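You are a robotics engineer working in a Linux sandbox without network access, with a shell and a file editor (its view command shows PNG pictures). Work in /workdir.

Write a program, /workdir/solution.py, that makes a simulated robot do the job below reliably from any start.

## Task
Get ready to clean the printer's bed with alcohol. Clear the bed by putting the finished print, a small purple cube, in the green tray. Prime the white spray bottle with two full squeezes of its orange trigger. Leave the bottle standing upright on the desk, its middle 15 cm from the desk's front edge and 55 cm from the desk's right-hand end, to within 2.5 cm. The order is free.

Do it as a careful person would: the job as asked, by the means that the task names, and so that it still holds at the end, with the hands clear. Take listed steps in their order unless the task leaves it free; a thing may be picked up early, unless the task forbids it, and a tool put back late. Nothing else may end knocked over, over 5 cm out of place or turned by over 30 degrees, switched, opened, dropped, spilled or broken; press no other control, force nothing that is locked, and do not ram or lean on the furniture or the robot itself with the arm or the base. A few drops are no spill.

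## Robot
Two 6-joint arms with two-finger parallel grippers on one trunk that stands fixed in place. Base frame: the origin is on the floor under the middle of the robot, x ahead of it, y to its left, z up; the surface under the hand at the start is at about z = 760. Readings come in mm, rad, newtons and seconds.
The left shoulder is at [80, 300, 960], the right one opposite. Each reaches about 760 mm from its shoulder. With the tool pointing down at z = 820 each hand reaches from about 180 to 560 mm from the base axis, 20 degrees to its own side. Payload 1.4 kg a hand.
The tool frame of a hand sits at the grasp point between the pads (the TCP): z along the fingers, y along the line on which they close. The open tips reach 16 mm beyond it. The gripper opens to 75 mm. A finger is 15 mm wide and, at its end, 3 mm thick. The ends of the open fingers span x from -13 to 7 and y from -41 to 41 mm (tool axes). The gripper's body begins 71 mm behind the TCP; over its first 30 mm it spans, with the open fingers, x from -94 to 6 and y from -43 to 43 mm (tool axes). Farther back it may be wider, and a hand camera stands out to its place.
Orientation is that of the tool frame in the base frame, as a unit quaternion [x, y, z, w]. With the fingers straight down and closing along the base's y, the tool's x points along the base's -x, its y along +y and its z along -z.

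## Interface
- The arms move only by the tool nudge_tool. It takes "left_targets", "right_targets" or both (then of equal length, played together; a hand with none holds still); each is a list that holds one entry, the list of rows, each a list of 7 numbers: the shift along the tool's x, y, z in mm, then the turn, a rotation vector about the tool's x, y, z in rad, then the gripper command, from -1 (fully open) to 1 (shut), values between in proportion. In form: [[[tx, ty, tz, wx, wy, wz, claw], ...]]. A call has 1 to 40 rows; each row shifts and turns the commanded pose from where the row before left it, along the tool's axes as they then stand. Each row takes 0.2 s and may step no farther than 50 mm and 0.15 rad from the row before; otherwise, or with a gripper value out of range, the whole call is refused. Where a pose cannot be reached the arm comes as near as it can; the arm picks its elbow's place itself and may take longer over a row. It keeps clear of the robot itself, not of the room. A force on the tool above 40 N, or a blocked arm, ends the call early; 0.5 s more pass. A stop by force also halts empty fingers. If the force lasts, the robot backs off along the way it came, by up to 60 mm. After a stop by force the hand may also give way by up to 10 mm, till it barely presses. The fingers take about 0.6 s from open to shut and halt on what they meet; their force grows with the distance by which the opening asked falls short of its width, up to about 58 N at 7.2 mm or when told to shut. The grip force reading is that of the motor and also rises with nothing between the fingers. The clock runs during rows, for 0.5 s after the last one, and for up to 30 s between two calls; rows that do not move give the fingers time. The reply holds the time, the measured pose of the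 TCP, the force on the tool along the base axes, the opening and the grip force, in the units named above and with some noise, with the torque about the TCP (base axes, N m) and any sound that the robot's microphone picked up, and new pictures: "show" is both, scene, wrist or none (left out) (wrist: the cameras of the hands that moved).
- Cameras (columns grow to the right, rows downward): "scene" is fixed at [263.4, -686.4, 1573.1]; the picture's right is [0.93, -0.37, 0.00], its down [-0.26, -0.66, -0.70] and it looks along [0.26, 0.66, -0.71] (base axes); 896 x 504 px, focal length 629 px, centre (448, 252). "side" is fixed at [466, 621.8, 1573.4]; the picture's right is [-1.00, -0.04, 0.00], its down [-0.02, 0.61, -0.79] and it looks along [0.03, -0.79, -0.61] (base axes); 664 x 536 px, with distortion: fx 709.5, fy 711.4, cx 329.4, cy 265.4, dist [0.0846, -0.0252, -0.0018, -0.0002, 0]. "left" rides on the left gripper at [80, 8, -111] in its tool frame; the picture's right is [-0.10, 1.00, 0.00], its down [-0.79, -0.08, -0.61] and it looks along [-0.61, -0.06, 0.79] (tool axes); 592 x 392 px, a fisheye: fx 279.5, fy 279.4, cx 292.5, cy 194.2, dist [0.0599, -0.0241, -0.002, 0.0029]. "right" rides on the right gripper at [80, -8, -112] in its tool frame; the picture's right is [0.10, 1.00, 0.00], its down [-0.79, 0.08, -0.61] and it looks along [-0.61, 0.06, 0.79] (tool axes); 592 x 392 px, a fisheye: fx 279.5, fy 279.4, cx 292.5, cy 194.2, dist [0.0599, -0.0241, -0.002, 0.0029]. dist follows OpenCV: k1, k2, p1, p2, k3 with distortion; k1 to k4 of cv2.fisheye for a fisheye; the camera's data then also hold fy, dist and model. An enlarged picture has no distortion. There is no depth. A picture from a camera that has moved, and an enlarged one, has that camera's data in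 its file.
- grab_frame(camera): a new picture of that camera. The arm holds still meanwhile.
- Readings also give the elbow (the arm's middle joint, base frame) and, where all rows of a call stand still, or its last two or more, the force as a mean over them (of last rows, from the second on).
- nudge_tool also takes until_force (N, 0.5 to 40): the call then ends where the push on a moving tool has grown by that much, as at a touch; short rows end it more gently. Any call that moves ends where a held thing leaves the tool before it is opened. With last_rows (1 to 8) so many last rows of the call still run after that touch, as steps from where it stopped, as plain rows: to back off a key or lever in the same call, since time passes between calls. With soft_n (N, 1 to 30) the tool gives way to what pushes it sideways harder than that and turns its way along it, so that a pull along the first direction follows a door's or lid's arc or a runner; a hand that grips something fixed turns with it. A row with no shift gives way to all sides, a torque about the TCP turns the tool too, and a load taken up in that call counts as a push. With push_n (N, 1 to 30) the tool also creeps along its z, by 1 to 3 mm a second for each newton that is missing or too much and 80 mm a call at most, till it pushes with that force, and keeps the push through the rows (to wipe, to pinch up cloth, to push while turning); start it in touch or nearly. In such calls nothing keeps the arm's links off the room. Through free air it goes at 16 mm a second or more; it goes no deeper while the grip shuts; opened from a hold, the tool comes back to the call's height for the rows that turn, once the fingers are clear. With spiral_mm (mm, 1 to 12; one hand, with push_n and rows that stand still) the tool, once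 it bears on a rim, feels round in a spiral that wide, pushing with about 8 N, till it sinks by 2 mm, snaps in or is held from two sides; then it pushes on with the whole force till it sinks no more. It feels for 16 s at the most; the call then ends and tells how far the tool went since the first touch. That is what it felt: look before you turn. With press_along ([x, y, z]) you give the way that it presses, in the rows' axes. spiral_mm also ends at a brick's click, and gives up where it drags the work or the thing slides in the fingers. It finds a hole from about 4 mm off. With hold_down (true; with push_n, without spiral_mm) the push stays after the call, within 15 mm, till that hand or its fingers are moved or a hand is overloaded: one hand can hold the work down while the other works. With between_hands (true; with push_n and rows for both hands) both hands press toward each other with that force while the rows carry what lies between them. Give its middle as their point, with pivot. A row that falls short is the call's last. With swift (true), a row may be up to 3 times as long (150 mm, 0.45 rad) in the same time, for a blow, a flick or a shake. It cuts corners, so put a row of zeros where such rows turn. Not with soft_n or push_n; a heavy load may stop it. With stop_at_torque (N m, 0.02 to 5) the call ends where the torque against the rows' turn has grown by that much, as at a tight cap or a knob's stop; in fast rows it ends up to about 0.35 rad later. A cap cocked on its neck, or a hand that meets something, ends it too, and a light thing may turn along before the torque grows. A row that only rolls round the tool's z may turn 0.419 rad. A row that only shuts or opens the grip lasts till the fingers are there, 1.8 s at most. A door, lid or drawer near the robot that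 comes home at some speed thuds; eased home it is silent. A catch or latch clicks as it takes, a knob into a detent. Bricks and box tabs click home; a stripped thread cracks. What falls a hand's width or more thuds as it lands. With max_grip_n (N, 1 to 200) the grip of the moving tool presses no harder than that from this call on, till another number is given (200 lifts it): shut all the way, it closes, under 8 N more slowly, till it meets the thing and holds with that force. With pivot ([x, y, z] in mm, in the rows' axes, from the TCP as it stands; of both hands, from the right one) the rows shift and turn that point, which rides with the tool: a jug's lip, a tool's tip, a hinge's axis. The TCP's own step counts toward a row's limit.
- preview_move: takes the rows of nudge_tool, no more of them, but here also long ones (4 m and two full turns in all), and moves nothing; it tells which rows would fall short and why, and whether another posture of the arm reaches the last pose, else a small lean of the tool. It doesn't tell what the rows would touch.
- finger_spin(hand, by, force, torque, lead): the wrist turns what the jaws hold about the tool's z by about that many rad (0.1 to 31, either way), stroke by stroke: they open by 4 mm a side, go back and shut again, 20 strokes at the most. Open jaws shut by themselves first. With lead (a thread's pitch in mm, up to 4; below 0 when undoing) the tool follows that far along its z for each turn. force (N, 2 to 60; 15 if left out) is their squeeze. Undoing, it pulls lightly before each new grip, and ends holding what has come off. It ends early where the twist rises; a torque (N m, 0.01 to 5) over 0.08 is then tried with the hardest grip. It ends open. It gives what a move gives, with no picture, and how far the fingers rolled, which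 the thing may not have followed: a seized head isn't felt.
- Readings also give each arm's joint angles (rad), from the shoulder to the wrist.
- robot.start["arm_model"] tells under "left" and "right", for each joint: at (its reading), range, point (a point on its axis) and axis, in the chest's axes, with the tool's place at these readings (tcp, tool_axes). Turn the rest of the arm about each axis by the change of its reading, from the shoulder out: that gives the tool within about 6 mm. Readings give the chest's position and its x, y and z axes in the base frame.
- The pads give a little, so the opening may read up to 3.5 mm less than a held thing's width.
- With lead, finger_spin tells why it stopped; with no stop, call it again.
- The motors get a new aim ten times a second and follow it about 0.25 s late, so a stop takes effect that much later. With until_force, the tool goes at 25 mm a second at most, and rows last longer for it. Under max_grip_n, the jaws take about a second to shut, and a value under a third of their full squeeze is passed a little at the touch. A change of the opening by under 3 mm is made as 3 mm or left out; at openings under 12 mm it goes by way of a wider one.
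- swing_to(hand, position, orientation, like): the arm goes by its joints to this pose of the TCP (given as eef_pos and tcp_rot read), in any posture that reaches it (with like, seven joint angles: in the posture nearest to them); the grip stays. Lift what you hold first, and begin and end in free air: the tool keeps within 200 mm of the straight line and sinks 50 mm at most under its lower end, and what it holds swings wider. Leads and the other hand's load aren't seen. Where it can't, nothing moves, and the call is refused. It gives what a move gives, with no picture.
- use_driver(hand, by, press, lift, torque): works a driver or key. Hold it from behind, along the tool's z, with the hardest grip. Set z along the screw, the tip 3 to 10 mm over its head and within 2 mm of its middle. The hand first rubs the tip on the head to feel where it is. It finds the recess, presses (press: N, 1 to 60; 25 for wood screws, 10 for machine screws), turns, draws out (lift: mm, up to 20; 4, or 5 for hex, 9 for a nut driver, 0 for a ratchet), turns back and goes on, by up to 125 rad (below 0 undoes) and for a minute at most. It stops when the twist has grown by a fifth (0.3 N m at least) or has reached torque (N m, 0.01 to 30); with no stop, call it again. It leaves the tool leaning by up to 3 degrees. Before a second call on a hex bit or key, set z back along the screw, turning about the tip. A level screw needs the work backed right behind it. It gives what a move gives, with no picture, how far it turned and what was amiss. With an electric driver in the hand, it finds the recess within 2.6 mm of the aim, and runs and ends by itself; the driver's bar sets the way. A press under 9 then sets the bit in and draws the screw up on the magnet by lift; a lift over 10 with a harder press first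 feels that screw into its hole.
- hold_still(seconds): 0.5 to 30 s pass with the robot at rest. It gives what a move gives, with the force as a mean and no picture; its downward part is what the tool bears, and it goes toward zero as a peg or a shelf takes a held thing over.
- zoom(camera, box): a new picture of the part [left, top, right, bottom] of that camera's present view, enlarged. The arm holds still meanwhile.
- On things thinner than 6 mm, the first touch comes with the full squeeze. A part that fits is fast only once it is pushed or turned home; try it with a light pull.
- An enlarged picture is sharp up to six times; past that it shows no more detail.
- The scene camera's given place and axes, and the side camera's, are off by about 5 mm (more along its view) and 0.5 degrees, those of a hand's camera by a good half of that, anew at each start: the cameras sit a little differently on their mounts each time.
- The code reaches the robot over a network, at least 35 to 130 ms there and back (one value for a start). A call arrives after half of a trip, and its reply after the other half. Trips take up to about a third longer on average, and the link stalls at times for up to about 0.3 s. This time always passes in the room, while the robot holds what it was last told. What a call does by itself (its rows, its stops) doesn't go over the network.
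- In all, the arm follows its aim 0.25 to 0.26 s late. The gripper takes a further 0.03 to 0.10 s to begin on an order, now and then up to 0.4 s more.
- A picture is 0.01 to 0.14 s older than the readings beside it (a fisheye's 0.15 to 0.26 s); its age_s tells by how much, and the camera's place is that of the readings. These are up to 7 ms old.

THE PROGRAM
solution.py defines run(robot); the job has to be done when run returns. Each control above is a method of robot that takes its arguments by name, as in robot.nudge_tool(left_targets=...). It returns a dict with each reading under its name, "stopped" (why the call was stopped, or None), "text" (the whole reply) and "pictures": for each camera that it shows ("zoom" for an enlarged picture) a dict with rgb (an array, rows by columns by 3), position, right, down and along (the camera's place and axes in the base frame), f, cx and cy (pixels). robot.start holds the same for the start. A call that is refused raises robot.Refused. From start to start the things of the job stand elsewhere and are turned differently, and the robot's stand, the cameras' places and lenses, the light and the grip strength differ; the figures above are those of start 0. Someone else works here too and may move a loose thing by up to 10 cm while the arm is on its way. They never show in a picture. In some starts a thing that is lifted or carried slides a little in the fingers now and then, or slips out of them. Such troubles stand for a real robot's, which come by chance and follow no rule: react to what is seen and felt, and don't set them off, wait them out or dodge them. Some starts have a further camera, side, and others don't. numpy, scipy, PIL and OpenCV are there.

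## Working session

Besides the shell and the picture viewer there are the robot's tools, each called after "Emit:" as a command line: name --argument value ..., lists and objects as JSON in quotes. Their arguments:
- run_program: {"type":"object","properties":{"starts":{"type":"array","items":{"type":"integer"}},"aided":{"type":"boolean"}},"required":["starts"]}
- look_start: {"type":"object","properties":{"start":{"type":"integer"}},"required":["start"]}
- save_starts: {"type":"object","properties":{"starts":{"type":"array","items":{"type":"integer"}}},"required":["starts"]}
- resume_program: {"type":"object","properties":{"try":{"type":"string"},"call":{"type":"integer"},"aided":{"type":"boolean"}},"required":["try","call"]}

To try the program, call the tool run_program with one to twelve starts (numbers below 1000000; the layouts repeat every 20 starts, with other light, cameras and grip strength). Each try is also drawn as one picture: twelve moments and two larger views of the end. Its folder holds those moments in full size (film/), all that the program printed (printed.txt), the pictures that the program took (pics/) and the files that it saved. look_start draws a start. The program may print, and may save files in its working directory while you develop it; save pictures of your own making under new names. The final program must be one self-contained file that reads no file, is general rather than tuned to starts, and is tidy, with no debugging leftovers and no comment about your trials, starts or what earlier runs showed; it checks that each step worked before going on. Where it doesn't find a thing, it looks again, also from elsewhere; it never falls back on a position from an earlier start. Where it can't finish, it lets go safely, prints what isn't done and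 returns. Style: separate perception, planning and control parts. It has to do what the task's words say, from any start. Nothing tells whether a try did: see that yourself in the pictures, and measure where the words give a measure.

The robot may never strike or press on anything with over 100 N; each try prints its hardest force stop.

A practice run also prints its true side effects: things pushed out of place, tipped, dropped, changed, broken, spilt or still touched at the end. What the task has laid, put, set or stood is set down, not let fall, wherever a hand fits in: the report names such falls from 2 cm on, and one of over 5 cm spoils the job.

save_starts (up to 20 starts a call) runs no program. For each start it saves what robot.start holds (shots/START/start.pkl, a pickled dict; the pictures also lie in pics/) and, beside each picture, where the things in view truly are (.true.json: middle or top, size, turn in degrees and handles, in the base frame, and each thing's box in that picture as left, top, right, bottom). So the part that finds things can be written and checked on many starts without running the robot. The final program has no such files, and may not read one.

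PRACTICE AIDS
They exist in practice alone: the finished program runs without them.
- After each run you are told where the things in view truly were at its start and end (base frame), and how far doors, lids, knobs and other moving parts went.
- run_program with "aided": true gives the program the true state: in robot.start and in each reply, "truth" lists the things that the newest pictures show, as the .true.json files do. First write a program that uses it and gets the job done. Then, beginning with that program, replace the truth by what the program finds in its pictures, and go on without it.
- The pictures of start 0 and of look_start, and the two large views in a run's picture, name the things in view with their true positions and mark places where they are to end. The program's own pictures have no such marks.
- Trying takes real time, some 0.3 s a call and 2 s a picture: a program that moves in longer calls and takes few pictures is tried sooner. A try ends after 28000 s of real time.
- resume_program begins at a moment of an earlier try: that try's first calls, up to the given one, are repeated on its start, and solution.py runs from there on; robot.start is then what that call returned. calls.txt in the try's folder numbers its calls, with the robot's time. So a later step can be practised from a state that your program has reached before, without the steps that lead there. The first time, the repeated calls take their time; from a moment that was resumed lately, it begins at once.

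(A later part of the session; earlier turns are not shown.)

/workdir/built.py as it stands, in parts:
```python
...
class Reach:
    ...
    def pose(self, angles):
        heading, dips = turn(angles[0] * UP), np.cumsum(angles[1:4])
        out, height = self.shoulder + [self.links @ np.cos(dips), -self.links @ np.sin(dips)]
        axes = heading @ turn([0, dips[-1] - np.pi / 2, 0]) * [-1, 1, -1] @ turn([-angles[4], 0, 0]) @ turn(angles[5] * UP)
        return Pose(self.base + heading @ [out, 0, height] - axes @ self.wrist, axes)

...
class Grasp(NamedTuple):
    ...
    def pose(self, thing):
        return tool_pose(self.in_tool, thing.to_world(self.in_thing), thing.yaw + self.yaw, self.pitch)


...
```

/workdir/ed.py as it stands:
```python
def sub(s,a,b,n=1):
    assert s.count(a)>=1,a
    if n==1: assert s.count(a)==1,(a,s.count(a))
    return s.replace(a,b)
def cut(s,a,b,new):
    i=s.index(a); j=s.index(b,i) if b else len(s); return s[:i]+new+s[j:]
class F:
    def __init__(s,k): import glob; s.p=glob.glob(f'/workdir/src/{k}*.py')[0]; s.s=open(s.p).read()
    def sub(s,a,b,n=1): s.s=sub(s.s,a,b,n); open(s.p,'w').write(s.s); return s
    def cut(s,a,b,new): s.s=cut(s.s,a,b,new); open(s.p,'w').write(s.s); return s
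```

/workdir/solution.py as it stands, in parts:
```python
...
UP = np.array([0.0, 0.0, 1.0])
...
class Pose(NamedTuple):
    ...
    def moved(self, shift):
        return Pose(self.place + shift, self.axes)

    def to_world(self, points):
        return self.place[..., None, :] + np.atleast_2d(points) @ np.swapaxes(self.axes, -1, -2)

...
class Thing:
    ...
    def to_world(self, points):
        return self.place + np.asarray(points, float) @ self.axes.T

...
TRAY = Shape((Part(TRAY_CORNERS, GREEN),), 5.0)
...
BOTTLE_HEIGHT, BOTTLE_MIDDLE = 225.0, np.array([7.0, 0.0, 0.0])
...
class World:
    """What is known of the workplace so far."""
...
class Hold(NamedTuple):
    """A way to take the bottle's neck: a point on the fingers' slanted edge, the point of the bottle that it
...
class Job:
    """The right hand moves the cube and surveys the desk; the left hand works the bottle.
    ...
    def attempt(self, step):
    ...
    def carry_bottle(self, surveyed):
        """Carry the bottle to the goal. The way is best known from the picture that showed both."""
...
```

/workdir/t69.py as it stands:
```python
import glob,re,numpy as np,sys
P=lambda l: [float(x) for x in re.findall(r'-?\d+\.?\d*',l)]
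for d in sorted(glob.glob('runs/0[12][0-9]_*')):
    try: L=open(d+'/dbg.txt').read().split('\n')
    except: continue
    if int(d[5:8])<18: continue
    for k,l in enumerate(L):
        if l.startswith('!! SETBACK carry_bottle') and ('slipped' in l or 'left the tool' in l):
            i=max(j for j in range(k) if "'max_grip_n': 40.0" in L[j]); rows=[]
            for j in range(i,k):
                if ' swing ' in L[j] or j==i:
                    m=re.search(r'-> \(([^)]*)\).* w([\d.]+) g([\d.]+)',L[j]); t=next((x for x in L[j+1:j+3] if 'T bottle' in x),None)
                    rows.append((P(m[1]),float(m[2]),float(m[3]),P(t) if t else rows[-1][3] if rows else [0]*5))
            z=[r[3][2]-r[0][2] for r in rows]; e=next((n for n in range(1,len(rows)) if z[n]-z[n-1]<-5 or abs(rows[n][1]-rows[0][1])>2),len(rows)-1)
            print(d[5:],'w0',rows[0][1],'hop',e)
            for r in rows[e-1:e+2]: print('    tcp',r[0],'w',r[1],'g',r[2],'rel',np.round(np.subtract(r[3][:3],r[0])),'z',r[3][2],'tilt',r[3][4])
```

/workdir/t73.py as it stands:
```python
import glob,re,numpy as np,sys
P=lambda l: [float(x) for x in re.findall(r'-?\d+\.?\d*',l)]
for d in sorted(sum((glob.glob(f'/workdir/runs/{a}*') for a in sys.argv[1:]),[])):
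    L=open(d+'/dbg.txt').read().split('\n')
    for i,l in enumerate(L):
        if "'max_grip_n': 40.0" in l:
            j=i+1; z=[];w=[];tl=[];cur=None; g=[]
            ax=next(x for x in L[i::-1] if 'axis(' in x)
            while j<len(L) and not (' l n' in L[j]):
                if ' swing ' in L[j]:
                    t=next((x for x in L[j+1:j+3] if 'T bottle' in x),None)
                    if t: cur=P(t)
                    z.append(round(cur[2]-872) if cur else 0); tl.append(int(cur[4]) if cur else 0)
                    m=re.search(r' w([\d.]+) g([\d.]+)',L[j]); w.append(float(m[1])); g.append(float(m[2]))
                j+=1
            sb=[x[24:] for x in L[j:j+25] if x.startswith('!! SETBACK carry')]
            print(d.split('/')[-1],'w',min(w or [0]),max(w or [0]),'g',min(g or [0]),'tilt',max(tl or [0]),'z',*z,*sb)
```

```bash
cd /workdir && export OMP_NUM_THREADS=1 && cat > e71.py <<'E'
from ed import F
c=F('c')
c.sub('''# To carry, the fingers pass inside the trigger and under the collar. To squeeze, they have to cover
# the trigger's knee, since their edge would wedge its lower part aside, yet stay under the head;
# the finger on the trigger's side reaches a little deeper, so that the bottle can't turn out of them.
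CARRY = Hold(np.array([-15.5, 0.0, 3.0]), np.array([0.0, 0.0, 160.0]), 49.0,''','''# To carry, the fingers pass inside the trigger and take the collar, low and deep: what comes to rest on
# their slanted edges runs off over the tips. To squeeze, they have to cover the trigger's knee, since
# their edge would wedge its lower part aside, yet stay under the head; the finger on the trigger's side
# reaches a little deeper, so that the bottle can't turn out of them.
CARRY = Hold(np.array([-24.5, 0.0, -6.0]), np.array([0.0, 0.0, 171.0]), 49.0,''')
c.sub('return 17.0 + (TRAY','return 12.0 + (TRAY')
d=F('d')
d.sub('start.place[2] + 7:','start.place[2] + 6:')
d.sub('start.moved(10 * UP), sag','start.moved(9 * UP), sag')
e=F('e')
e.sub('start.moved(8 * UP + shift)','start.moved(7 * UP + shift)')
E
python e71.py && cat > x2.py <<'E'


_GOAL = [None]; _g0 = World.goal
def run(robot):
    job = Job(robot)
    job.attempt(job.raise_hands)
    job.attempt(job.get_bearings)
    w = job.world
    goal = w.goal; home = w.bottle.to_world(BOTTLE_MIDDLE)
    World.goal = property(lambda s: _GOAL[0])
    for k in range(5):
        _GOAL[0] = home if k % 2 else goal
        def step():
            job.carry_bottle(None); return True
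        try: step()
        except Missing: break
        except Setback as s: print('setback', s)
E
cat src/[a-e]*.py x2.py wrap.py > solution.py && python -m py_compile solution.py && grep -n "CARRY =" solution.py
```

```text
1097:CARRY = Hold(np.array([-24.5, 0.0, -6.0]), np.array([0.0, 0.0, 171.0]), 49.0, np.array([0, -4, 4, -8, 8, -12, 12]) * DEG)
```

Emit:
run_program --starts '[95,60,33,52,55,48]' --aided true

```text
start 95: the program ran to its end; ended at 211 s after 182 calls; force stops 0; side effects: none; picture: runs/029_start95/film.png
truly, at the start (base frame, mm): test cube middle [738.0, -161.0, 918.0], turned -74.0 degrees; finished parts tray middle [646.0, -202.0, 775.0], turned -110.0 degrees; alcohol spray trigger middle [584.0, 165.0, 940.0], turned to -0.0 degrees (shut 0.0, open 20.0); alcohol spray middle [584.0, 196.0, 872.0], turned 90.0 degrees; oak desk middle [846.0, 395.0, 380.0], turned -90.0 degrees; printed bracket middle [599.0, -194.0, 782.0], turned -98.0 degrees; printed gear middle [671.0, -271.0, 767.0], turned -70.0 degrees; printed bracket middle [617.0, -130.0, 782.0], turned -110.0 degrees; test cube middle [653.0, -171.0, 774.0], turned -93.0 degrees; front right levelling wheel middle [730.0, -285.0, 875.0], turned to -0.0 degrees (shut -1080.0, open 1080.0); test cube middle [672.0, -139.0, 774.0], turned -110.0 degrees; printed gear middle [708.0, -194.0, 767.0], turned -90.0 degrees; printed bracket middle [745.0, 290.0, 778.0], turned -66.0 degrees; printed gear middle [719.0, -151.0, 767.0], turned -110.0 degrees; front left levelling wheel middle [730.0, -113.0, 875.0], turned to -0.0 degrees (shut -1080.0, open 1080.0); test cube middle [760.0, 408.0, 770.0], turned -39.0 degrees
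truly, at the end (base frame, mm): test cube middle [738.0, -161.0, 918.0], turned -74.0 degrees; finished parts tray middle [646.0, -202.0, 775.0], turned -110.0 degrees; alcohol spray trigger middle [578.0, -2.0, 940.0], turned to -0.0 degrees (shut 0.0, open 20.0); alcohol spray middle [585.0, 28.0, 872.0], turned 76.0 degrees; oak desk middle [846.0, 395.0, 380.0], turned -90.0 degrees; printed bracket middle [617.0, -130.0, 782.0], turned -110.0 degrees; front left levelling wheel middle [730.0, -113.0, 875.0], turned to -0.0 degrees (shut -1080.0, open 1080.0); test cube middle [672.0, -139.0, 774.0], turned -110.0 degrees; printed bracket middle [599.0, -194.0, 782.0], turned -98.0 degrees; test cube middle [653.0, -171.0, 774.0], turned -93.0 degrees; printed gear middle [719.0, -151.0, 767.0], turned -110.0 degrees; printer start button middle [829.0, -50.0, 869.0], slid to -0.0 (shut 0.0, open 2.0); menu knob middle [829.0, -50.0, 865.0], turned to 0.0 degrees (shut 0.0, open 280.0); printed gear middle [708.0, -194.0, 767.0], turned -90.0 degrees; printed bracket middle [745.0, 290.0, 778.0], turned -66.0 degrees; printed gear middle [671.0, -271.0, 767.0], turned -70.0 degrees
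truly, parts that move: alcohol spray trigger turns from 0 (shut) to 20 (open) degrees: -0 at the start, -0 to -0 on the way, -0 at the end; front right levelling wheel turns from -1080 (shut) to 1080 (open) degrees: -0 at the start, -0 to -0 on the way, -0 at the end; front left levelling wheel turns from -1080 (shut) to 1080 (open) degrees: -0 at the start, -0 to -0 on the way, -0 at the end; print bed slides from -50 (shut) to 110 (open) mm: 110 at the start, 110 to 110 on the way, 110 at the end; dryer start key slides from 0 (shut) to 2 (open) mm: -0 at the start, -0 to -0 on the way, -0 at the end; printer start button slides from 0 (shut) to 2 (open) mm: -0 at the start, -0 to -0 on the way, -0 at the end; menu knob turns from 0 (shut) to 280 (open) degrees: 0 at the start, 0 to 0 on the way, 0 at the end; light bar switch turns from -13 (shut) to 13 (open) degrees: 13 at the start, 13 to 13 on the way, 13 at the end

start 60: the program ran to its end; ended at 186 s after 130 calls; force stops 0; side effects: none; picture: runs/029_start60/film.png
truly, at the start (base frame, mm): test cube middle [661.0, -180.0, 918.0], turned 6.0 degrees; finished parts tray middle [531.0, -306.0, 775.0], turned -169.0 degrees; alcohol spray trigger middle [682.0, 42.0, 940.0], turned to -0.0 degrees (shut 0.0, open 20.0); alcohol spray middle [682.0, 73.0, 872.0], turned 90.0 degrees; oak desk middle [796.0, 395.0, 380.0], turned -90.0 degrees; printed gear middle [484.0, -363.0, 767.0], turned -129.0 degrees; printed bracket middle [514.0, -261.0, 782.0], turned -157.0 degrees; test cube middle [562.0, -296.0, 774.0], turned -152.0 degrees; printed gear middle [569.0, -356.0, 767.0], turned -149.0 degrees; printed bracket middle [579.0, -245.0, 782.0], turned -169.0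 degrees; test cube middle [598.0, -296.0, 774.0], turned -169.0 degrees; printed gear middle [612.0, -344.0, 767.0], turned -169.0 degrees; front right levelling wheel middle [680.0, -285.0, 875.0], turned to -0.0 degrees (shut -1080.0, open 1080.0); printed bracket middle [695.0, 290.0, 778.0], turned -66.0 degrees; front left levelling wheel middle [680.0, -113.0, 875.0], turned to -0.0 degrees (shut -1080.0, open 1080.0); test cube middle [710.0, 408.0, 770.0], turned -39.0 degrees
truly, at the end (base frame, mm): test cube middle [661.0, -180.0, 918.0], turned 6.0 degrees; finished parts tray middle [531.0, -306.0, 775.0], turned -169.0 degrees; alcohol spray trigger middle [515.0, 22.0, 940.0], turned to -0.0 degrees (shut 0.0, open 20.0); alcohol spray middle [533.0, 46.0, 872.0], turned 53.0 degrees; oak desk middle [796.0, 395.0, 380.0], turned -90.0 degrees; front left levelling wheel middle [680.0, -113.0, 875.0], turned to -0.0 degrees (shut -1080.0, open 1080.0); printed bracket middle [695.0, 290.0, 778.0], turned -66.0 degrees; printer start button middle [779.0, -50.0, 869.0], slid to -0.0 (shut 0.0, open 2.0); menu knob middle [779.0, -50.0, 865.0], turned to 0.0 degrees (shut 0.0, open 280.0); printed bracket middle [514.0, -261.0, 782.0], turned -157.0 degrees; light bar switch middle [792.0, -32.0, 803.0], turned to 13.0 degrees (shut -13.0, open 13.0); printed gear middle [484.0, -363.0, 767.0], turned -129.0 degrees; printed bracket middle [579.0, -245.0, 782.0], turned -169.0 degrees; test cube middle [562.0, -296.0, 774.0], turned -152.0 degrees; left hot end fan middle [777.0, 0.0, 1130.0], turned to 0.0 degrees (shut 0.0, open 360.0); build sheet middle [761.0, -199.0, 907.0], turned -90.0 degrees
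truly, parts that move: alcohol spray trigger turns from 0 (shut) to 20 (open) degrees: -0 at the start, -0 to -0 on the way, -0 at the end; front right levelling wheel turns from -1080 (shut) to 1080 (open) degrees: -0 at the start, -0 to -0 on the way, -0 at the end; front left levelling wheel turns from -1080 (shut) to 1080 (open) degrees: -0 at the start, -0 to -0 on the way, -0 at the end; print bed slides from -50 (shut) to 110 (open) mm: 110 at the start, 110 to 110 on the way, 110 at the end; left hot end fan turns from 0 (shut) to 360 (open) degrees: 0 at the start, 0 to 0 on the way, 0 at the end; printer start button slides from 0 (shut) to 2 (open) mm: -0 at the start, -0 to -0 on the way, -0 at the end; menu knob turns from 0 (shut) to 280 (open) degrees: 0 at the start, 0 to 0 on the way, 0 at the end; left print head slides from 0 (shut) to 290 (open) mm: -0 at the start, -0 to -0 on the way, -0 at the end
setback the bottle has moved as the hand came near
setback the bottle has slipped in the fingers
setback the bottle has slipped in the fingers
setback the bottle has slipped in the fingers

start 33: the program ran to its end; ended at 205 s after 161 calls; force stops 0; side effects: none; picture: runs/029_start33/film.png
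truly, at the start (base frame, mm): test cube middle [667.0, -142.0, 918.0], turned -150.0 degrees; finished parts tray middle [484.0, -304.0, 775.0], turned -138.0 degrees; alcohol spray trigger middle [636.0, 100.0, 940.0], turned to -0.0 degrees (shut 0.0, open 20.0); alcohol spray middle [636.0, 131.0, 872.0], turned 90.0 degrees; oak desk middle [796.0, 395.0, 380.0], turned -90.0 degrees; printed bracket middle [446.0, -275.0, 782.0], turned -126.0 degrees; test cube middle [505.0, -280.0, 774.0], turned -121.0 degrees; printed gear middle [473.0, -377.0, 767.0], turned -98.0 degrees; printed bracket middle [493.0, -227.0, 782.0], turned -138.0 degrees; test cube middle [536.0, -260.0, 774.0], turned -138.0 degrees; printed gear middle [542.0, -327.0, 767.0], turned -118.0 degrees; printed gear middle [573.0, -293.0, 767.0], turned -138.0 degrees; front right levelling wheel middle [680.0, -285.0, 875.0], turned to -0.0 degrees (shut -1080.0, open 1080.0); printed bracket middle [695.0, 290.0, 778.0], turned -66.0 degrees; front left levelling wheel middle [680.0, -113.0, 875.0], turned to -0.0 degrees (shut -1080.0, open 1080.0); test cube middle [710.0, 408.0, 770.0], turned -39.0 degrees
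truly, at the end (base frame, mm): test cube middle [667.0, -142.0, 918.0], turned -150.0 degrees; finished parts tray middle [484.0, -304.0, 775.0], turned -138.0 degrees; alcohol spray trigger middle [550.0, 23.0, 940.0], turned to -0.0 degrees (shut 0.0, open 20.0); alcohol spray middle [563.0, 51.0, 872.0], turned 64.0 degrees; oak desk middle [796.0, 395.0, 380.0], turned -90.0 degrees; front left levelling wheel middle [680.0, -113.0, 875.0], turned to -0.0 degrees (shut -1080.0, open 1080.0); printed bracket middle [446.0, -275.0, 782.0], turned -126.0 degrees; printed bracket middle [695.0, 290.0, 778.0], turned -66.0 degrees; printed bracket middle [493.0, -227.0, 782.0], turned -138.0 degrees; test cube middle [505.0, -280.0, 774.0], turned -121.0 degrees; test cube middle [536.0, -260.0, 774.0], turned -138.0 degrees; left hot end fan middle [777.0, 0.0, 1130.0], turned to 0.0 degrees (shut 0.0, open 360.0); printed gear middle [473.0, -377.0, 767.0], turned -98.0 degrees; build sheet middle [761.0, -199.0, 907.0], turned -90.0 degrees; print bed middle [765.0, -199.0, 896.0], slid to 110.0 (shut -50.0, open 110.0); printed gear middle [542.0, -327.0, 767.0], turned -118.0 degrees
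truly, parts that move: alcohol spray trigger turns from 0 (shut) to 20 (open) degrees: -0 at the start, -0 to -0 on the way, -0 at the end; front right levelling wheel turns from -1080 (shut) to 1080 (open) degrees: -0 at the start, -0 to -0 on the way, -0 at the end; front left levelling wheel turns from -1080 (shut) to 1080 (open) degrees: -0 at the start, -0 to -0 on the way, -0 at the end; print bed slides from -50 (shut) to 110 (open) mm: 110 at the start, 110 to 110 on the way, 110 at the end; left hot end fan turns from 0 (shut) to 360 (open) degrees: 0 at the start, 0 to 0 on the way, 0 at the end; menu knob turns from 0 (shut) to 280 (open) degrees: 0 at the start, 0 to 0 on the way, 0 at the end; light bar switch turns from -13 (shut) to 13 (open) degrees: 13 at the start, 13 to 13 on the way, 13 at the end; printer power switch turns from -13 (shut) to 13 (open) degrees: 13 at the start, 13 to 13 on the way, 13 at the end
setback the bottle has slipped in the fingers
setback the bottle has slipped in the fingers

start 52: the program ran to its end; ended at 218 s after 180 calls; force stops 0; side effects: none; picture: runs/029_start52/film.png
truly, at the start (base frame, mm): test cube middle [664.0, -132.0, 918.0], turned -163.0 degrees; finished parts tray middle [557.0, -312.0, 775.0], turned -76.0 degrees; alcohol spray trigger middle [628.0, 90.0, 940.0], turned to -0.0 degrees (shut 0.0, open 20.0); alcohol spray middle [628.0, 121.0, 872.0], turned 90.0 degrees; oak desk middle [796.0, 395.0, 380.0], turned -90.0 degrees; printed bracket middle [493.0, -268.0, 782.0], turned -76.0 degrees; printed bracket middle [513.0, -331.0, 782.0], turned -64.0 degrees; test cube middle [545.0, -282.0, 774.0], turned -59.0 degrees; test cube middle [543.0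, -245.0, 774.0], turned -76.0 degrees; printed gear middle [589.0, -228.0, 767.0], turned -76.0 degrees; printed gear middle [604.0, -271.0, 767.0], turned -56.0 degrees; printed gear middle [617.0, -356.0, 767.0], turned -36.0 degrees; front right levelling wheel middle [680.0, -285.0, 875.0], turned to -0.0 degrees (shut -1080.0, open 1080.0); printed bracket middle [695.0, 290.0, 778.0], turned -66.0 degrees; front left levelling wheel middle [680.0, -113.0, 875.0], turned to -0.0 degrees (shut -1080.0, open 1080.0); test cube middle [710.0, 408.0, 770.0], turned -39.0 degrees
truly, at the end (base frame, mm): test cube middle [664.0, -132.0, 918.0], turned -163.0 degrees; finished parts tray middle [557.0, -312.0, 775.0], turned -76.0 degrees; alcohol spray trigger middle [503.0, 13.0, 940.0], turned to -0.0 degrees (shut 0.0, open 20.0); alcohol spray middle [511.0, 42.0, 872.0], turned 74.0 degrees; oak desk middle [796.0, 395.0, 380.0], turned -90.0 degrees; front left levelling wheel middle [680.0, -113.0, 875.0], turned to -0.0 degrees (shut -1080.0, open 1080.0); printed bracket middle [493.0, -268.0, 782.0], turned -76.0 degrees; printer start button middle [779.0, -50.0, 869.0], slid to -0.0 (shut 0.0, open 2.0); menu knob middle [779.0, -50.0, 865.0], turned to 0.0 degrees (shut 0.0, open 280.0); test cube middle [543.0, -245.0, 774.0], turned -76.0 degrees; printed gear middle [589.0, -228.0, 767.0], turned -76.0 degrees; printed bracket middle [513.0, -331.0, 782.0], turned -64.0 degrees; printed bracket middle [695.0, 290.0, 778.0], turned -66.0 degrees; light bar switch middle [792.0, -32.0, 803.0], turned to 13.0 degrees (shut -13.0, open 13.0); test cube middle [545.0, -282.0, 774.0], turned -59.0 degrees; printed gear middle [604.0, -271.0, 767.0],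 turned -56.0 degrees
truly, parts that move: alcohol spray trigger turns from 0 (shut) to 20 (open) degrees: -0 at the start, -0 to -0 on the way, -0 at the end; front right levelling wheel turns from -1080 (shut) to 1080 (open) degrees: -0 at the start, -0 to -0 on the way, -0 at the end; front left levelling wheel turns from -1080 (shut) to 1080 (open) degrees: -0 at the start, -0 to -0 on the way, -0 at the end; print bed slides from -50 (shut) to 110 (open) mm: 110 at the start, 110 to 110 on the way, 110 at the end; left hot end fan turns from 0 (shut) to 360 (open) degrees: 0 at the start, 0 to 0 on the way, 0 at the end; printer start button slides from 0 (shut) to 2 (open) mm: -0 at the start, -0 to -0 on the way, -0 at the end; menu knob turns from 0 (shut) to 280 (open) degrees: 0 at the start, 0 to 0 on the way, 0 at the end; light bar switch turns from -13 (shut) to 13 (open) degrees: 13 at the start, 13 to 13 on the way, 13 at the end

start 55: the program ran to its end; ended at 216 s after 184 calls; force stops 0; side effects: none; picture: runs/029_start55/film.png
truly, at the start (base frame, mm): test cube middle [738.0, -161.0, 918.0], turned -74.0 degrees; finished parts tray middle [646.0, -202.0, 775.0], turned -110.0 degrees; alcohol spray trigger middle [584.0, 165.0, 940.0], turned to -0.0 degrees (shut 0.0, open 20.0); alcohol spray middle [584.0, 196.0, 872.0], turned 90.0 degrees; oak desk middle [846.0, 395.0, 380.0], turned -90.0 degrees; printed bracket middle [599.0, -194.0, 782.0], turned -98.0 degrees; printed gear middle [671.0, -271.0, 767.0], turned -70.0 degrees; printed bracket middle [617.0, -130.0, 782.0], turned -110.0 degrees; test cube middle [653.0, -171.0, 774.0], turned -93.0 degrees; front right levelling wheel middle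 [730.0, -285.0, 875.0], turned to -0.0 degrees (shut -1080.0, open 1080.0); test cube middle [672.0, -139.0, 774.0], turned -110.0 degrees; printed gear middle [708.0, -194.0, 767.0], turned -90.0 degrees; printed bracket middle [745.0, 290.0, 778.0], turned -66.0 degrees; printed gear middle [719.0, -151.0, 767.0], turned -110.0 degrees; front left levelling wheel middle [730.0, -113.0, 875.0], turned to -0.0 degrees (shut -1080.0, open 1080.0); test cube middle [760.0, 408.0, 770.0], turned -39.0 degrees
truly, at the end (base frame, mm): test cube middle [738.0, -161.0, 918.0], turned -74.0 degrees; finished parts tray middle [646.0, -202.0, 775.0], turned -110.0 degrees; alcohol spray trigger middle [582.0, 0.0, 940.0], turned to -0.0 degrees (shut 0.0, open 20.0); alcohol spray middle [587.0, 30.0, 872.0], turned 80.0 degrees; oak desk middle [846.0, 395.0, 380.0], turned -90.0 degrees; printed bracket middle [617.0, -130.0, 782.0], turned -110.0 degrees; front left levelling wheel middle [730.0, -113.0, 875.0], turned to -0.0 degrees (shut -1080.0, open 1080.0); test cube middle [672.0, -139.0, 774.0], turned -110.0 degrees; printed bracket middle [599.0, -194.0, 782.0], turned -98.0 degrees; test cube middle [653.0, -171.0, 774.0], turned -93.0 degrees; printed gear middle [719.0, -151.0, 767.0], turned -110.0 degrees; printer start button middle [829.0, -50.0, 869.0], slid to -0.0 (shut 0.0, open 2.0); menu knob middle [829.0, -50.0, 865.0], turned to 0.0 degrees (shut 0.0, open 280.0); printed gear middle [708.0, -194.0, 767.0], turned -90.0 degrees; light bar switch middle [842.0, -32.0, 803.0], turned to 13.0 degrees (shut -13.0, open 13.0); printed bracket middle [745.0, 290.0, 778.0], turned -66.0 degrees
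truly, parts that move: alcohol spray trigger turns from 0 (shut) to 20 (open) degrees: -0 at the start, -0 to -0 on the way, -0 at the end; front right levelling wheel turns from -1080 (shut) to 1080 (open) degrees: -0 at the start, -0 to -0 on the way, -0 at the end; front left levelling wheel turns from -1080 (shut) to 1080 (open) degrees: -0 at the start, -0 to -0 on the way, -0 at the end; print bed slides from -50 (shut) to 110 (open) mm: 110 at the start, 110 to 110 on the way, 110 at the end; dryer start key slides from 0 (shut) to 2 (open) mm: -0 at the start, -0 to -0 on the way, -0 at the end; printer start button slides from 0 (shut) to 2 (open) mm: -0 at the start, -0 to -0 on the way, -0 at the end; menu knob turns from 0 (shut) to 280 (open) degrees: 0 at the start, 0 to 0 on the way, 0 at the end; light bar switch turns from -13 (shut) to 13 (open) degrees: 13 at the start, 13 to 13 on the way, 13 at the end

start 48: the program ran to its end; ended at 196 s after 150 calls; force stops 0; side effects: none; picture: runs/029_start48/film.png
truly, at the start (base frame, mm): test cube middle [690.0, -104.0, 918.0], turned -154.0 degrees; finished parts tray middle [472.0, -137.0, 775.0], turned -2.0 degrees; alcohol spray trigger middle [616.0, 25.0, 940.0], turned to -0.0 degrees (shut 0.0, open 20.0); alcohol spray middle [616.0, 56.0, 872.0], turned 90.0 degrees; oak desk middle [796.0, 395.0, 380.0], turned -90.0 degrees; printed bracket middle [412.0, -186.0, 782.0], turned -2.0 degrees; printed bracket middle [478.0, -184.0, 782.0], turned 10.0 degrees; test cube middle [440.0, -140.0, 774.0], turned 15.0 degrees; test cube middle [404.0, -132.0, 774.0], turned -2.0 degrees; printed gear middle [401.0, -82.0, 767.0], turned -2.0 degrees; printed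 gear middle [446.0, -80.0, 767.0], turned 18.0 degrees; printed gear middle [531.0, -92.0, 767.0], turned 38.0 degrees; front right levelling wheel middle [680.0, -285.0, 875.0], turned to -0.0 degrees (shut -1080.0, open 1080.0); printed bracket middle [695.0, 290.0, 778.0], turned -66.0 degrees; front left levelling wheel middle [680.0, -113.0, 875.0], turned to -0.0 degrees (shut -1080.0, open 1080.0); test cube middle [710.0, 408.0, 770.0], turned -39.0 degrees
truly, at the end (base frame, mm): test cube middle [690.0, -104.0, 918.0], turned -154.0 degrees; finished parts tray middle [472.0, -137.0, 775.0], turned -2.0 degrees; alcohol spray trigger middle [526.0, 30.0, 940.0], turned to -0.0 degrees (shut 0.0, open 20.0); alcohol spray middle [531.0, 60.0, 872.0], turned 80.0 degrees; oak desk middle [796.0, 395.0, 380.0], turned -90.0 degrees; printed gear middle [446.0, -80.0, 767.0], turned 18.0 degrees; printed gear middle [401.0, -82.0, 767.0], turned -2.0 degrees; printed gear middle [531.0, -92.0, 767.0], turned 38.0 degrees; printed bracket middle [412.0, -186.0, 782.0], turned -2.0 degrees; test cube middle [404.0, -132.0, 774.0], turned -2.0 degrees; test cube middle [440.0, -140.0, 774.0], turned 15.0 degrees; printed bracket middle [478.0, -184.0, 782.0], turned 10.0 degrees; front left levelling wheel middle [680.0, -113.0, 875.0], turned to -0.0 degrees (shut -1080.0, open 1080.0); printed bracket middle [695.0, 290.0, 778.0], turned -66.0 degrees; printer start button middle [779.0, -50.0, 869.0], slid to -0.0 (shut 0.0, open 2.0); menu knob middle [779.0, -50.0, 865.0], turned to 0.0 degrees (shut 0.0, open 280.0)
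truly, parts that move: alcohol spray trigger turns from 0 (shut) to 20 (open) degrees: -0 at the start, -0 to -0 on the way, -0 at the end; front right levelling wheel turns from -1080 (shut) to 1080 (open) degrees: -0 at the start, -0 to -0 on the way, -0 at the end; front left levelling wheel turns from -1080 (shut) to 1080 (open) degrees: -0 at the start, -0 to -0 on the way, -0 at the end; print bed slides from -50 (shut) to 110 (open) mm: 110 at the start, 110 to 110 on the way, 110 at the end; left hot end fan turns from 0 (shut) to 360 (open) degrees: 0 at the start, 0 to 0 on the way, 0 at the end; printer start button slides from 0 (shut) to 2 (open) mm: -0 at the start, -0 to -0 on the way, -0 at the end; menu knob turns from 0 (shut) to 280 (open) degrees: 0 at the start, 0 to 0 on the way, 0 at the end; light bar switch turns from -13 (shut) to 13 (open) degrees: 13 at the start, 13 to 13 on the way, 13 at the end
setback the bottle has slipped in the fingers
```

```bash
cd /workdir && export OMP_NUM_THREADS=1 && python t73.py 029; sed -i "s/runs\/0\[12\]\[0-9\]_\*/runs\/'+sys.argv[1]+'*/" t69.py; python t69.py 029
```

```text
029_start33 w 31.9 31.9 g 31.8 tilt 1 z 0 0 0 0 1 6 9 7 8 5 8 6 7 9 6 8 8 1 1 0 0 0
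029_start33 w 31.5 31.9 g 30.5 tilt 1 z 1 1 1 1 3 8 13 11 10 10 10 10 11 12 10 10 5 1 1 1 1 1
029_start33 w 31.9 31.9 g 32.2 tilt 1 z 0 0 1 1 2 6 9 4 9 6 9 5 8 6 6 10 1 1 1 1 1
029_start33 w 31.9 31.9 g 31.5 tilt 1 z 1 1 1 1 1 7 10 8 19 0 0 0 0 0 the bottle has slipped in the fingers
029_start33 w 31.9 33.4 g 31.5 tilt 5 z 0 0 0 1 4 7 1 2 2 2 2 2 the bottle has slipped in the fingers
029_start48 w 31.6 31.6 g 40.1 tilt 1 z 1 1 1 1 2 8 8 7 9 8 9 9 10 1 1 1 1 1
029_start48 w 31.8 31.8 g 40.0 tilt 1 z 1 1 1 1 4 12 14 8 12 10 10 11 10 1 1 1 1 1
029_start48 w 31.6 31.6 g 40.0 tilt 1 z 0 0 1 1 1 5 10 9 8 8 8 10 6 6 1 1 1 0 0
029_start48 w 31.5 31.8 g 35.3 tilt 1 z 1 1 1 1 8 7 19 0 0 0 0 0 the bottle has slipped in the fingers
029_start48 w 31.8 31.9 g 36.8 tilt 1 z 0 1 1 1 5 8 10 9 0 0 0 0 0
029_start52 w 31.7 31.7 g 33.2 tilt 1 z 0 1 1 1 2 5 11 14 8 11 10 12 9 12 10 11 13 1 1 1 1 1
029_start52 w 31.7 32.0 g 32.8 tilt 2 z 0 1 1 2 4 9 11 16 13 13 11 12 11 10 15 11 5 1 1 1 1 1
029_start52 w 31.7 31.7 g 33.2 tilt 2 z 0 0 0 1 3 8 11 11 9 10 11 9 13 7 11 9 10 1 1 1 1 1
029_start52 w 31.4 31.4 g 33.2 tilt 2 z 1 1 1 2 7 11 16 10 11 13 11 14 10 12 13 5 1 1 1 1 1
029_start52 w 31.4 31.4 g 32.0 tilt 1 z 1 1 1 1 3 10 11 12 8 10 11 9 10 9 10 9 10 1 1 1 1 1
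029_start55 w 31.6 31.6 g 39.3 tilt 1 z 1 1 1 1 5 8 11 15 9 12 10 10 8 12 9 11 9 4 1 1 1 1 1
029_start55 w 31.6 31.6 g 38.9 tilt 1 z 1 1 1 1 2 9 9 11 8 9 8 10 8 10 9 10 8 12 1 1 1 1 1
029_start55 w 31.6 31.6 g 38.9 tilt 1 z 1 1 1 2 4 11 15 7 13 9 11 9 12 9 10 11 6 1 1 1 1 1
029_start55 w 31.4 31.6 g 37.9 tilt 1 z 1 1 1 1 2 8 12 8 10 8 10 9 10 8 9 8 10 11 1 1 1 1 1
029_start55 w 31.6 31.6 g 39.3 tilt 1 z 1 1 1 1 2 9 11 13 12 11 10 8 11 8 11 9 11 4 1 1 1 1 1
029_start60 w 31.5 31.5 g 38.1 tilt 1 z 1 1 1 1 1 1 8 23 1 0 0 0 0 the bottle has slipped in the fingers
029_start60 w 31.5 33.8 g 0.2 tilt 5 z 0 0 1 1 1 3 7 1 2 2 2 2 2 the bottle has slipped in the fingers
029_start60 w 31.5 32.9 g 34.3 tilt 4 z 0 0 0 0 0 3 1 1 1 1 1 1 the bottle has slipped in the fingers
029_start60 w 31.4 31.4 g 34.6 tilt 1 z 1 1 1 1 1 6 13 5 9 7 9 6 9 8 7 9 9 0 0 0 0 0
029_start95 w 31.7 33.3 g 0.8 tilt 4 z 1 1 1 1 4 10 14 10 1 1 1 1 2 1 1 1 1 1 1 1 1 1 1
029_start95 w 32.0 32.0 g 35.8 tilt 1 z 0 0 0 0 1 5 8 16 4 12 9 9 9 11 9 10 10 11 1 1 1 1 1
029_start95 w 32.0 32.0 g 38.9 tilt 1 z 1 1 1 1 2 11 10 15 7 13 9 10 10 10 10 9 9 4 1 0 1 1 1
029_start95 w 31.7 31.7 g 39.2 tilt 1 z 1 1 1 1 3 9 10 7 9 10 8 10 8 13 8 9 11 1 1 1 1 1
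029_start95 w 32.0 32.0 g 38.9 tilt 2 z 1 1 1 1 4 7 12 15 7 11 10 8 11 10 9 9 3 1 1 1 1 1
029_start33 w0 31.9 hop 14
    tcp [573.3, 60.6, 926.1] w 31.9 g 32.6 rel [  5.  -7. -54.] z 872.0 tilt 0.0
    tcp [573.1, 60.3, 926.5] w 31.9 g 32.4 rel [  5.  -6. -54.] z 872.0 tilt 0.0
029_start33 w0 31.9 hop 7
    tcp [572.2, 61.0, 934.7] w 31.9 g 32.0 rel [  6.  -6. -56.] z 879.0 tilt 1.0
    tcp [565.3, 52.9, 946.2] w 33.4 g 33.2 rel [  4.  -4. -73.] z 873.0 tilt 4.0
    tcp [570.1, 51.1, 944.2] w 33.1 g 32.1 rel [  3.  -4. -70.] z 874.0 tilt 5.0
029_start48 w0 31.8 hop 12
    tcp [545.3, 65.1, 912.6] w 31.5 g 35.4 rel [ -1.  -4. -41.] z 872.0 tilt 0.0
    tcp [545.6, 65.4, 911.9] w 31.5 g 35.3 rel [ -2.  -5. -40.] z 872.0 tilt 0.0
029_start60 w0 31.5 hop 13
    tcp [692.1, 81.1, 915.6] w 31.5 g 38.3 rel [  1.  -3. -44.] z 872.0 tilt 0.0
    tcp [692.6, 81.7, 915.4] w 31.5 g 38.9 rel [  1.  -4. -43.] z 872.0 tilt 0.0
029_start60 w0 31.5 hop 8
    tcp [692.0, 85.7, 926.7] w 31.5 g 35.2 rel [  0.  -6. -48.] z 879.0 tilt 0.0
    tcp [679.3, 80.3, 937.8] w 33.8 g 0.2 rel [  1.  -0. -65.] z 873.0 tilt 4.0
    tcp [683.1, 79.3, 936.4] w 33.2 g 31.6 rel [ -0.  -2. -62.] z 874.0 tilt 5.0
029_start60 w0 31.5 hop 7
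    tcp [675.1, 79.8, 921.0] w 31.5 g 35.0 rel [ -2.  -1. -46.] z 875.0 tilt 0.0
    tcp [676.8, 80.2, 936.9] w 32.9 g 35.8 rel [ -3.  -0. -64.] z 873.0 tilt 4.0
    tcp [681.1, 78.2, 934.7] w 32.9 g 35.4 rel [ -1.  -0. -62.] z 873.0 tilt 4.0
```

```bash
cd /workdir && export OMP_NUM_THREADS=1 && python - <<'E'
from ed import F
e=F('e')
e.sub('abs(arm.opening - width) > 2.5 or arm.pose.place[2] > pose.place[2] + 9','abs(arm.opening - width) > 1.0 or arm.pose.place[2] > pose.place[2] + 18')
E
cat t71.py; grep -n "^def \|^class " src/b_percep.py
```

```text
from dev import *
import os,re
from multiprocessing import Pool
def one(run):
    R=rec(run); arms=mkarms(run); L=open(f'runs/{run}/dbg.txt').read(); o=dict(run=run,gain=arms['right'].gains[0])
    n=int(re.findall(r'\[(\d+)\] find_desk',L)[0]); v=rview(R,n,arms); K=ktruth(R[n]); f=survey(v,None); B=v.belief
    l=np.log(cv2.GaussianBlur(v.rgb,(0,0),1)+10)
    if 'desk' in f:
        o['desk']=(*((f['desk'].place-f['tray'].place)-(K['desk'].place-K['tray'].place))[:2],f['desk'].match,f['tray'].match,f['bottle'].match if 'bottle' in f else 0)
        P=f['desk'].to_world(np.r_[grid([15],np.arange(20,700,10),[0]),grid(np.arange(10,300,5),[12],[0])]); P=P[v.shows(P)]
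        c=np.log(v.rgb_at(v.project(P))+10); o['wood']=(np.percentile(c[:,0]-c[:,1],15),np.percentile(c[:,0]-c[:,2],15))
    arms['right'].belief=Belief(B.offsets)
    ns=[int(x) for x in re.findall(r'\[(\d+)\] fit cube',L)] or {'027_start61':[13],'027_start60':[12]}[run]
    v=rview(R,ns[0],arms); c=seek(v,lambda v: find_cube(v,[BED_Z])); T=ktruth(R[ns[0]])['cube']
    if c: o['cube']=(np.linalg.norm(c.place-T.place),c.match,np.median(v.colour_at(v.project(c.to_world(grid((-5,0,5),(-5,0,5),(5,10,15)))),PURPLE)))
    o['tray']=[]
    for n,s in re.findall(r'\[(\d+)\] shows_cube_in (\w+)',L):
        n=int(n)
        if any(s==t[0] for t in o['tray']): continue
        w=rview(R,n-1,arms); t=seek(w,find_tray); keep=arms['right'].belief; arms['right'].belief=w.belief
        v=rview(R,n,arms); arms['right'].belief=keep; t=refit(v,t) or t
        xs,ys=(np.arange(TRAY_WALL-h,h-TRAY_WALL) for h in TRAY_HALF); sp=t.to_world(grid(xs,ys,[TRAY_FLOOR+CUBE_SIZE]))
        m=(v.colour_at(v.project(sp),PURPLE)*v.shows(sp)).reshape(len(xs),len(ys)); m=ndimage.grey_opening(m,(5,5))
        o['tray'].append((s,np.sort(m.ravel())[-120],np.percentile(v.colour_at(v.project(sp),GREEN),35)))
    return o
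if __name__=='__main__':
    runs=[f.split('/')[-2] for f in sorted(glob.glob('runs/02[24567]*/start.pkl'))]
    seen={r.split('_')[1]:r for r in runs}
    with Pool(2) as p: O=p.map(one,list(seen.values()),1)
    print(len(O),'no desk',[o['run'] for o in O if 'desk' not in o],'no cube',[o['run'] for o in O if 'cube' not in o])
    np.set_printoptions(precision=2,suppress=True)
    for k in 'desk','wood','cube':
        A=np.array([o[k] for o in O if k in o]); print(k,'mean',A.mean(0),'min',A.min(0),'max',A.max(0))
    print('desk matches',np.sort([o['desk'][2] for o in O if 'desk' in o])[:8])
    for s in 'True','False':
        A=np.array([t[1:] for o in O for t in o['tray'] if t[0]==s]); print('in tray',s,len(A),'purple',np.sort(A[:,0])[[0,1,2,-2,-1]],'green',np.sort(A[:,1])[[0,1,2,-1]])
    print([ (o['run'],np.array(o['desk']),np.array(o['cube'])) for o in O if o['run'] in('027_start60','027_start61')])
11:class Belief(NamedTuple):
22:class Carrier(NamedTuple):
29:def fixed_carrier(picture):
37:class View:
126:def likeness(rgb):
142:def colour_maps(rgb):
146:def visible_outline(view, thing):
152:def contrast(view, thing, places, gap):
162:def trace_edges(view, points, normals, colours, reach):
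184:def edge_weights(strength):
188:def solve_robustly(residuals, start, prior, doubt, weights, width):
204:def fit(view, things, reach):
243:def best_guess(view, guesses, gap):
253:def best_fit(view, things, reach, least):
266:def spots_on_ray(view, pixel, height, ranges):
273:def colour_peaks(view, colour, count):
284:def find_gains(view):
290:def find_mount(view):
313:def find_bottle(view):
334:def find_cube(view, levels=(BED_Z, DESK_Z)):
355:def find_tray(view):
368:def map_tray(view, tray):
388:def shows_cube_in(view, tray):
396:def strongest_line(steps, slopes):
405:def find_desk(view, tray):
430:def find_bed(view, cube):
449:def seek(view, finder):
469:def track(view, thing, finder):
487:def refit(view, thing):
492:def survey(view, last_bottle):
```

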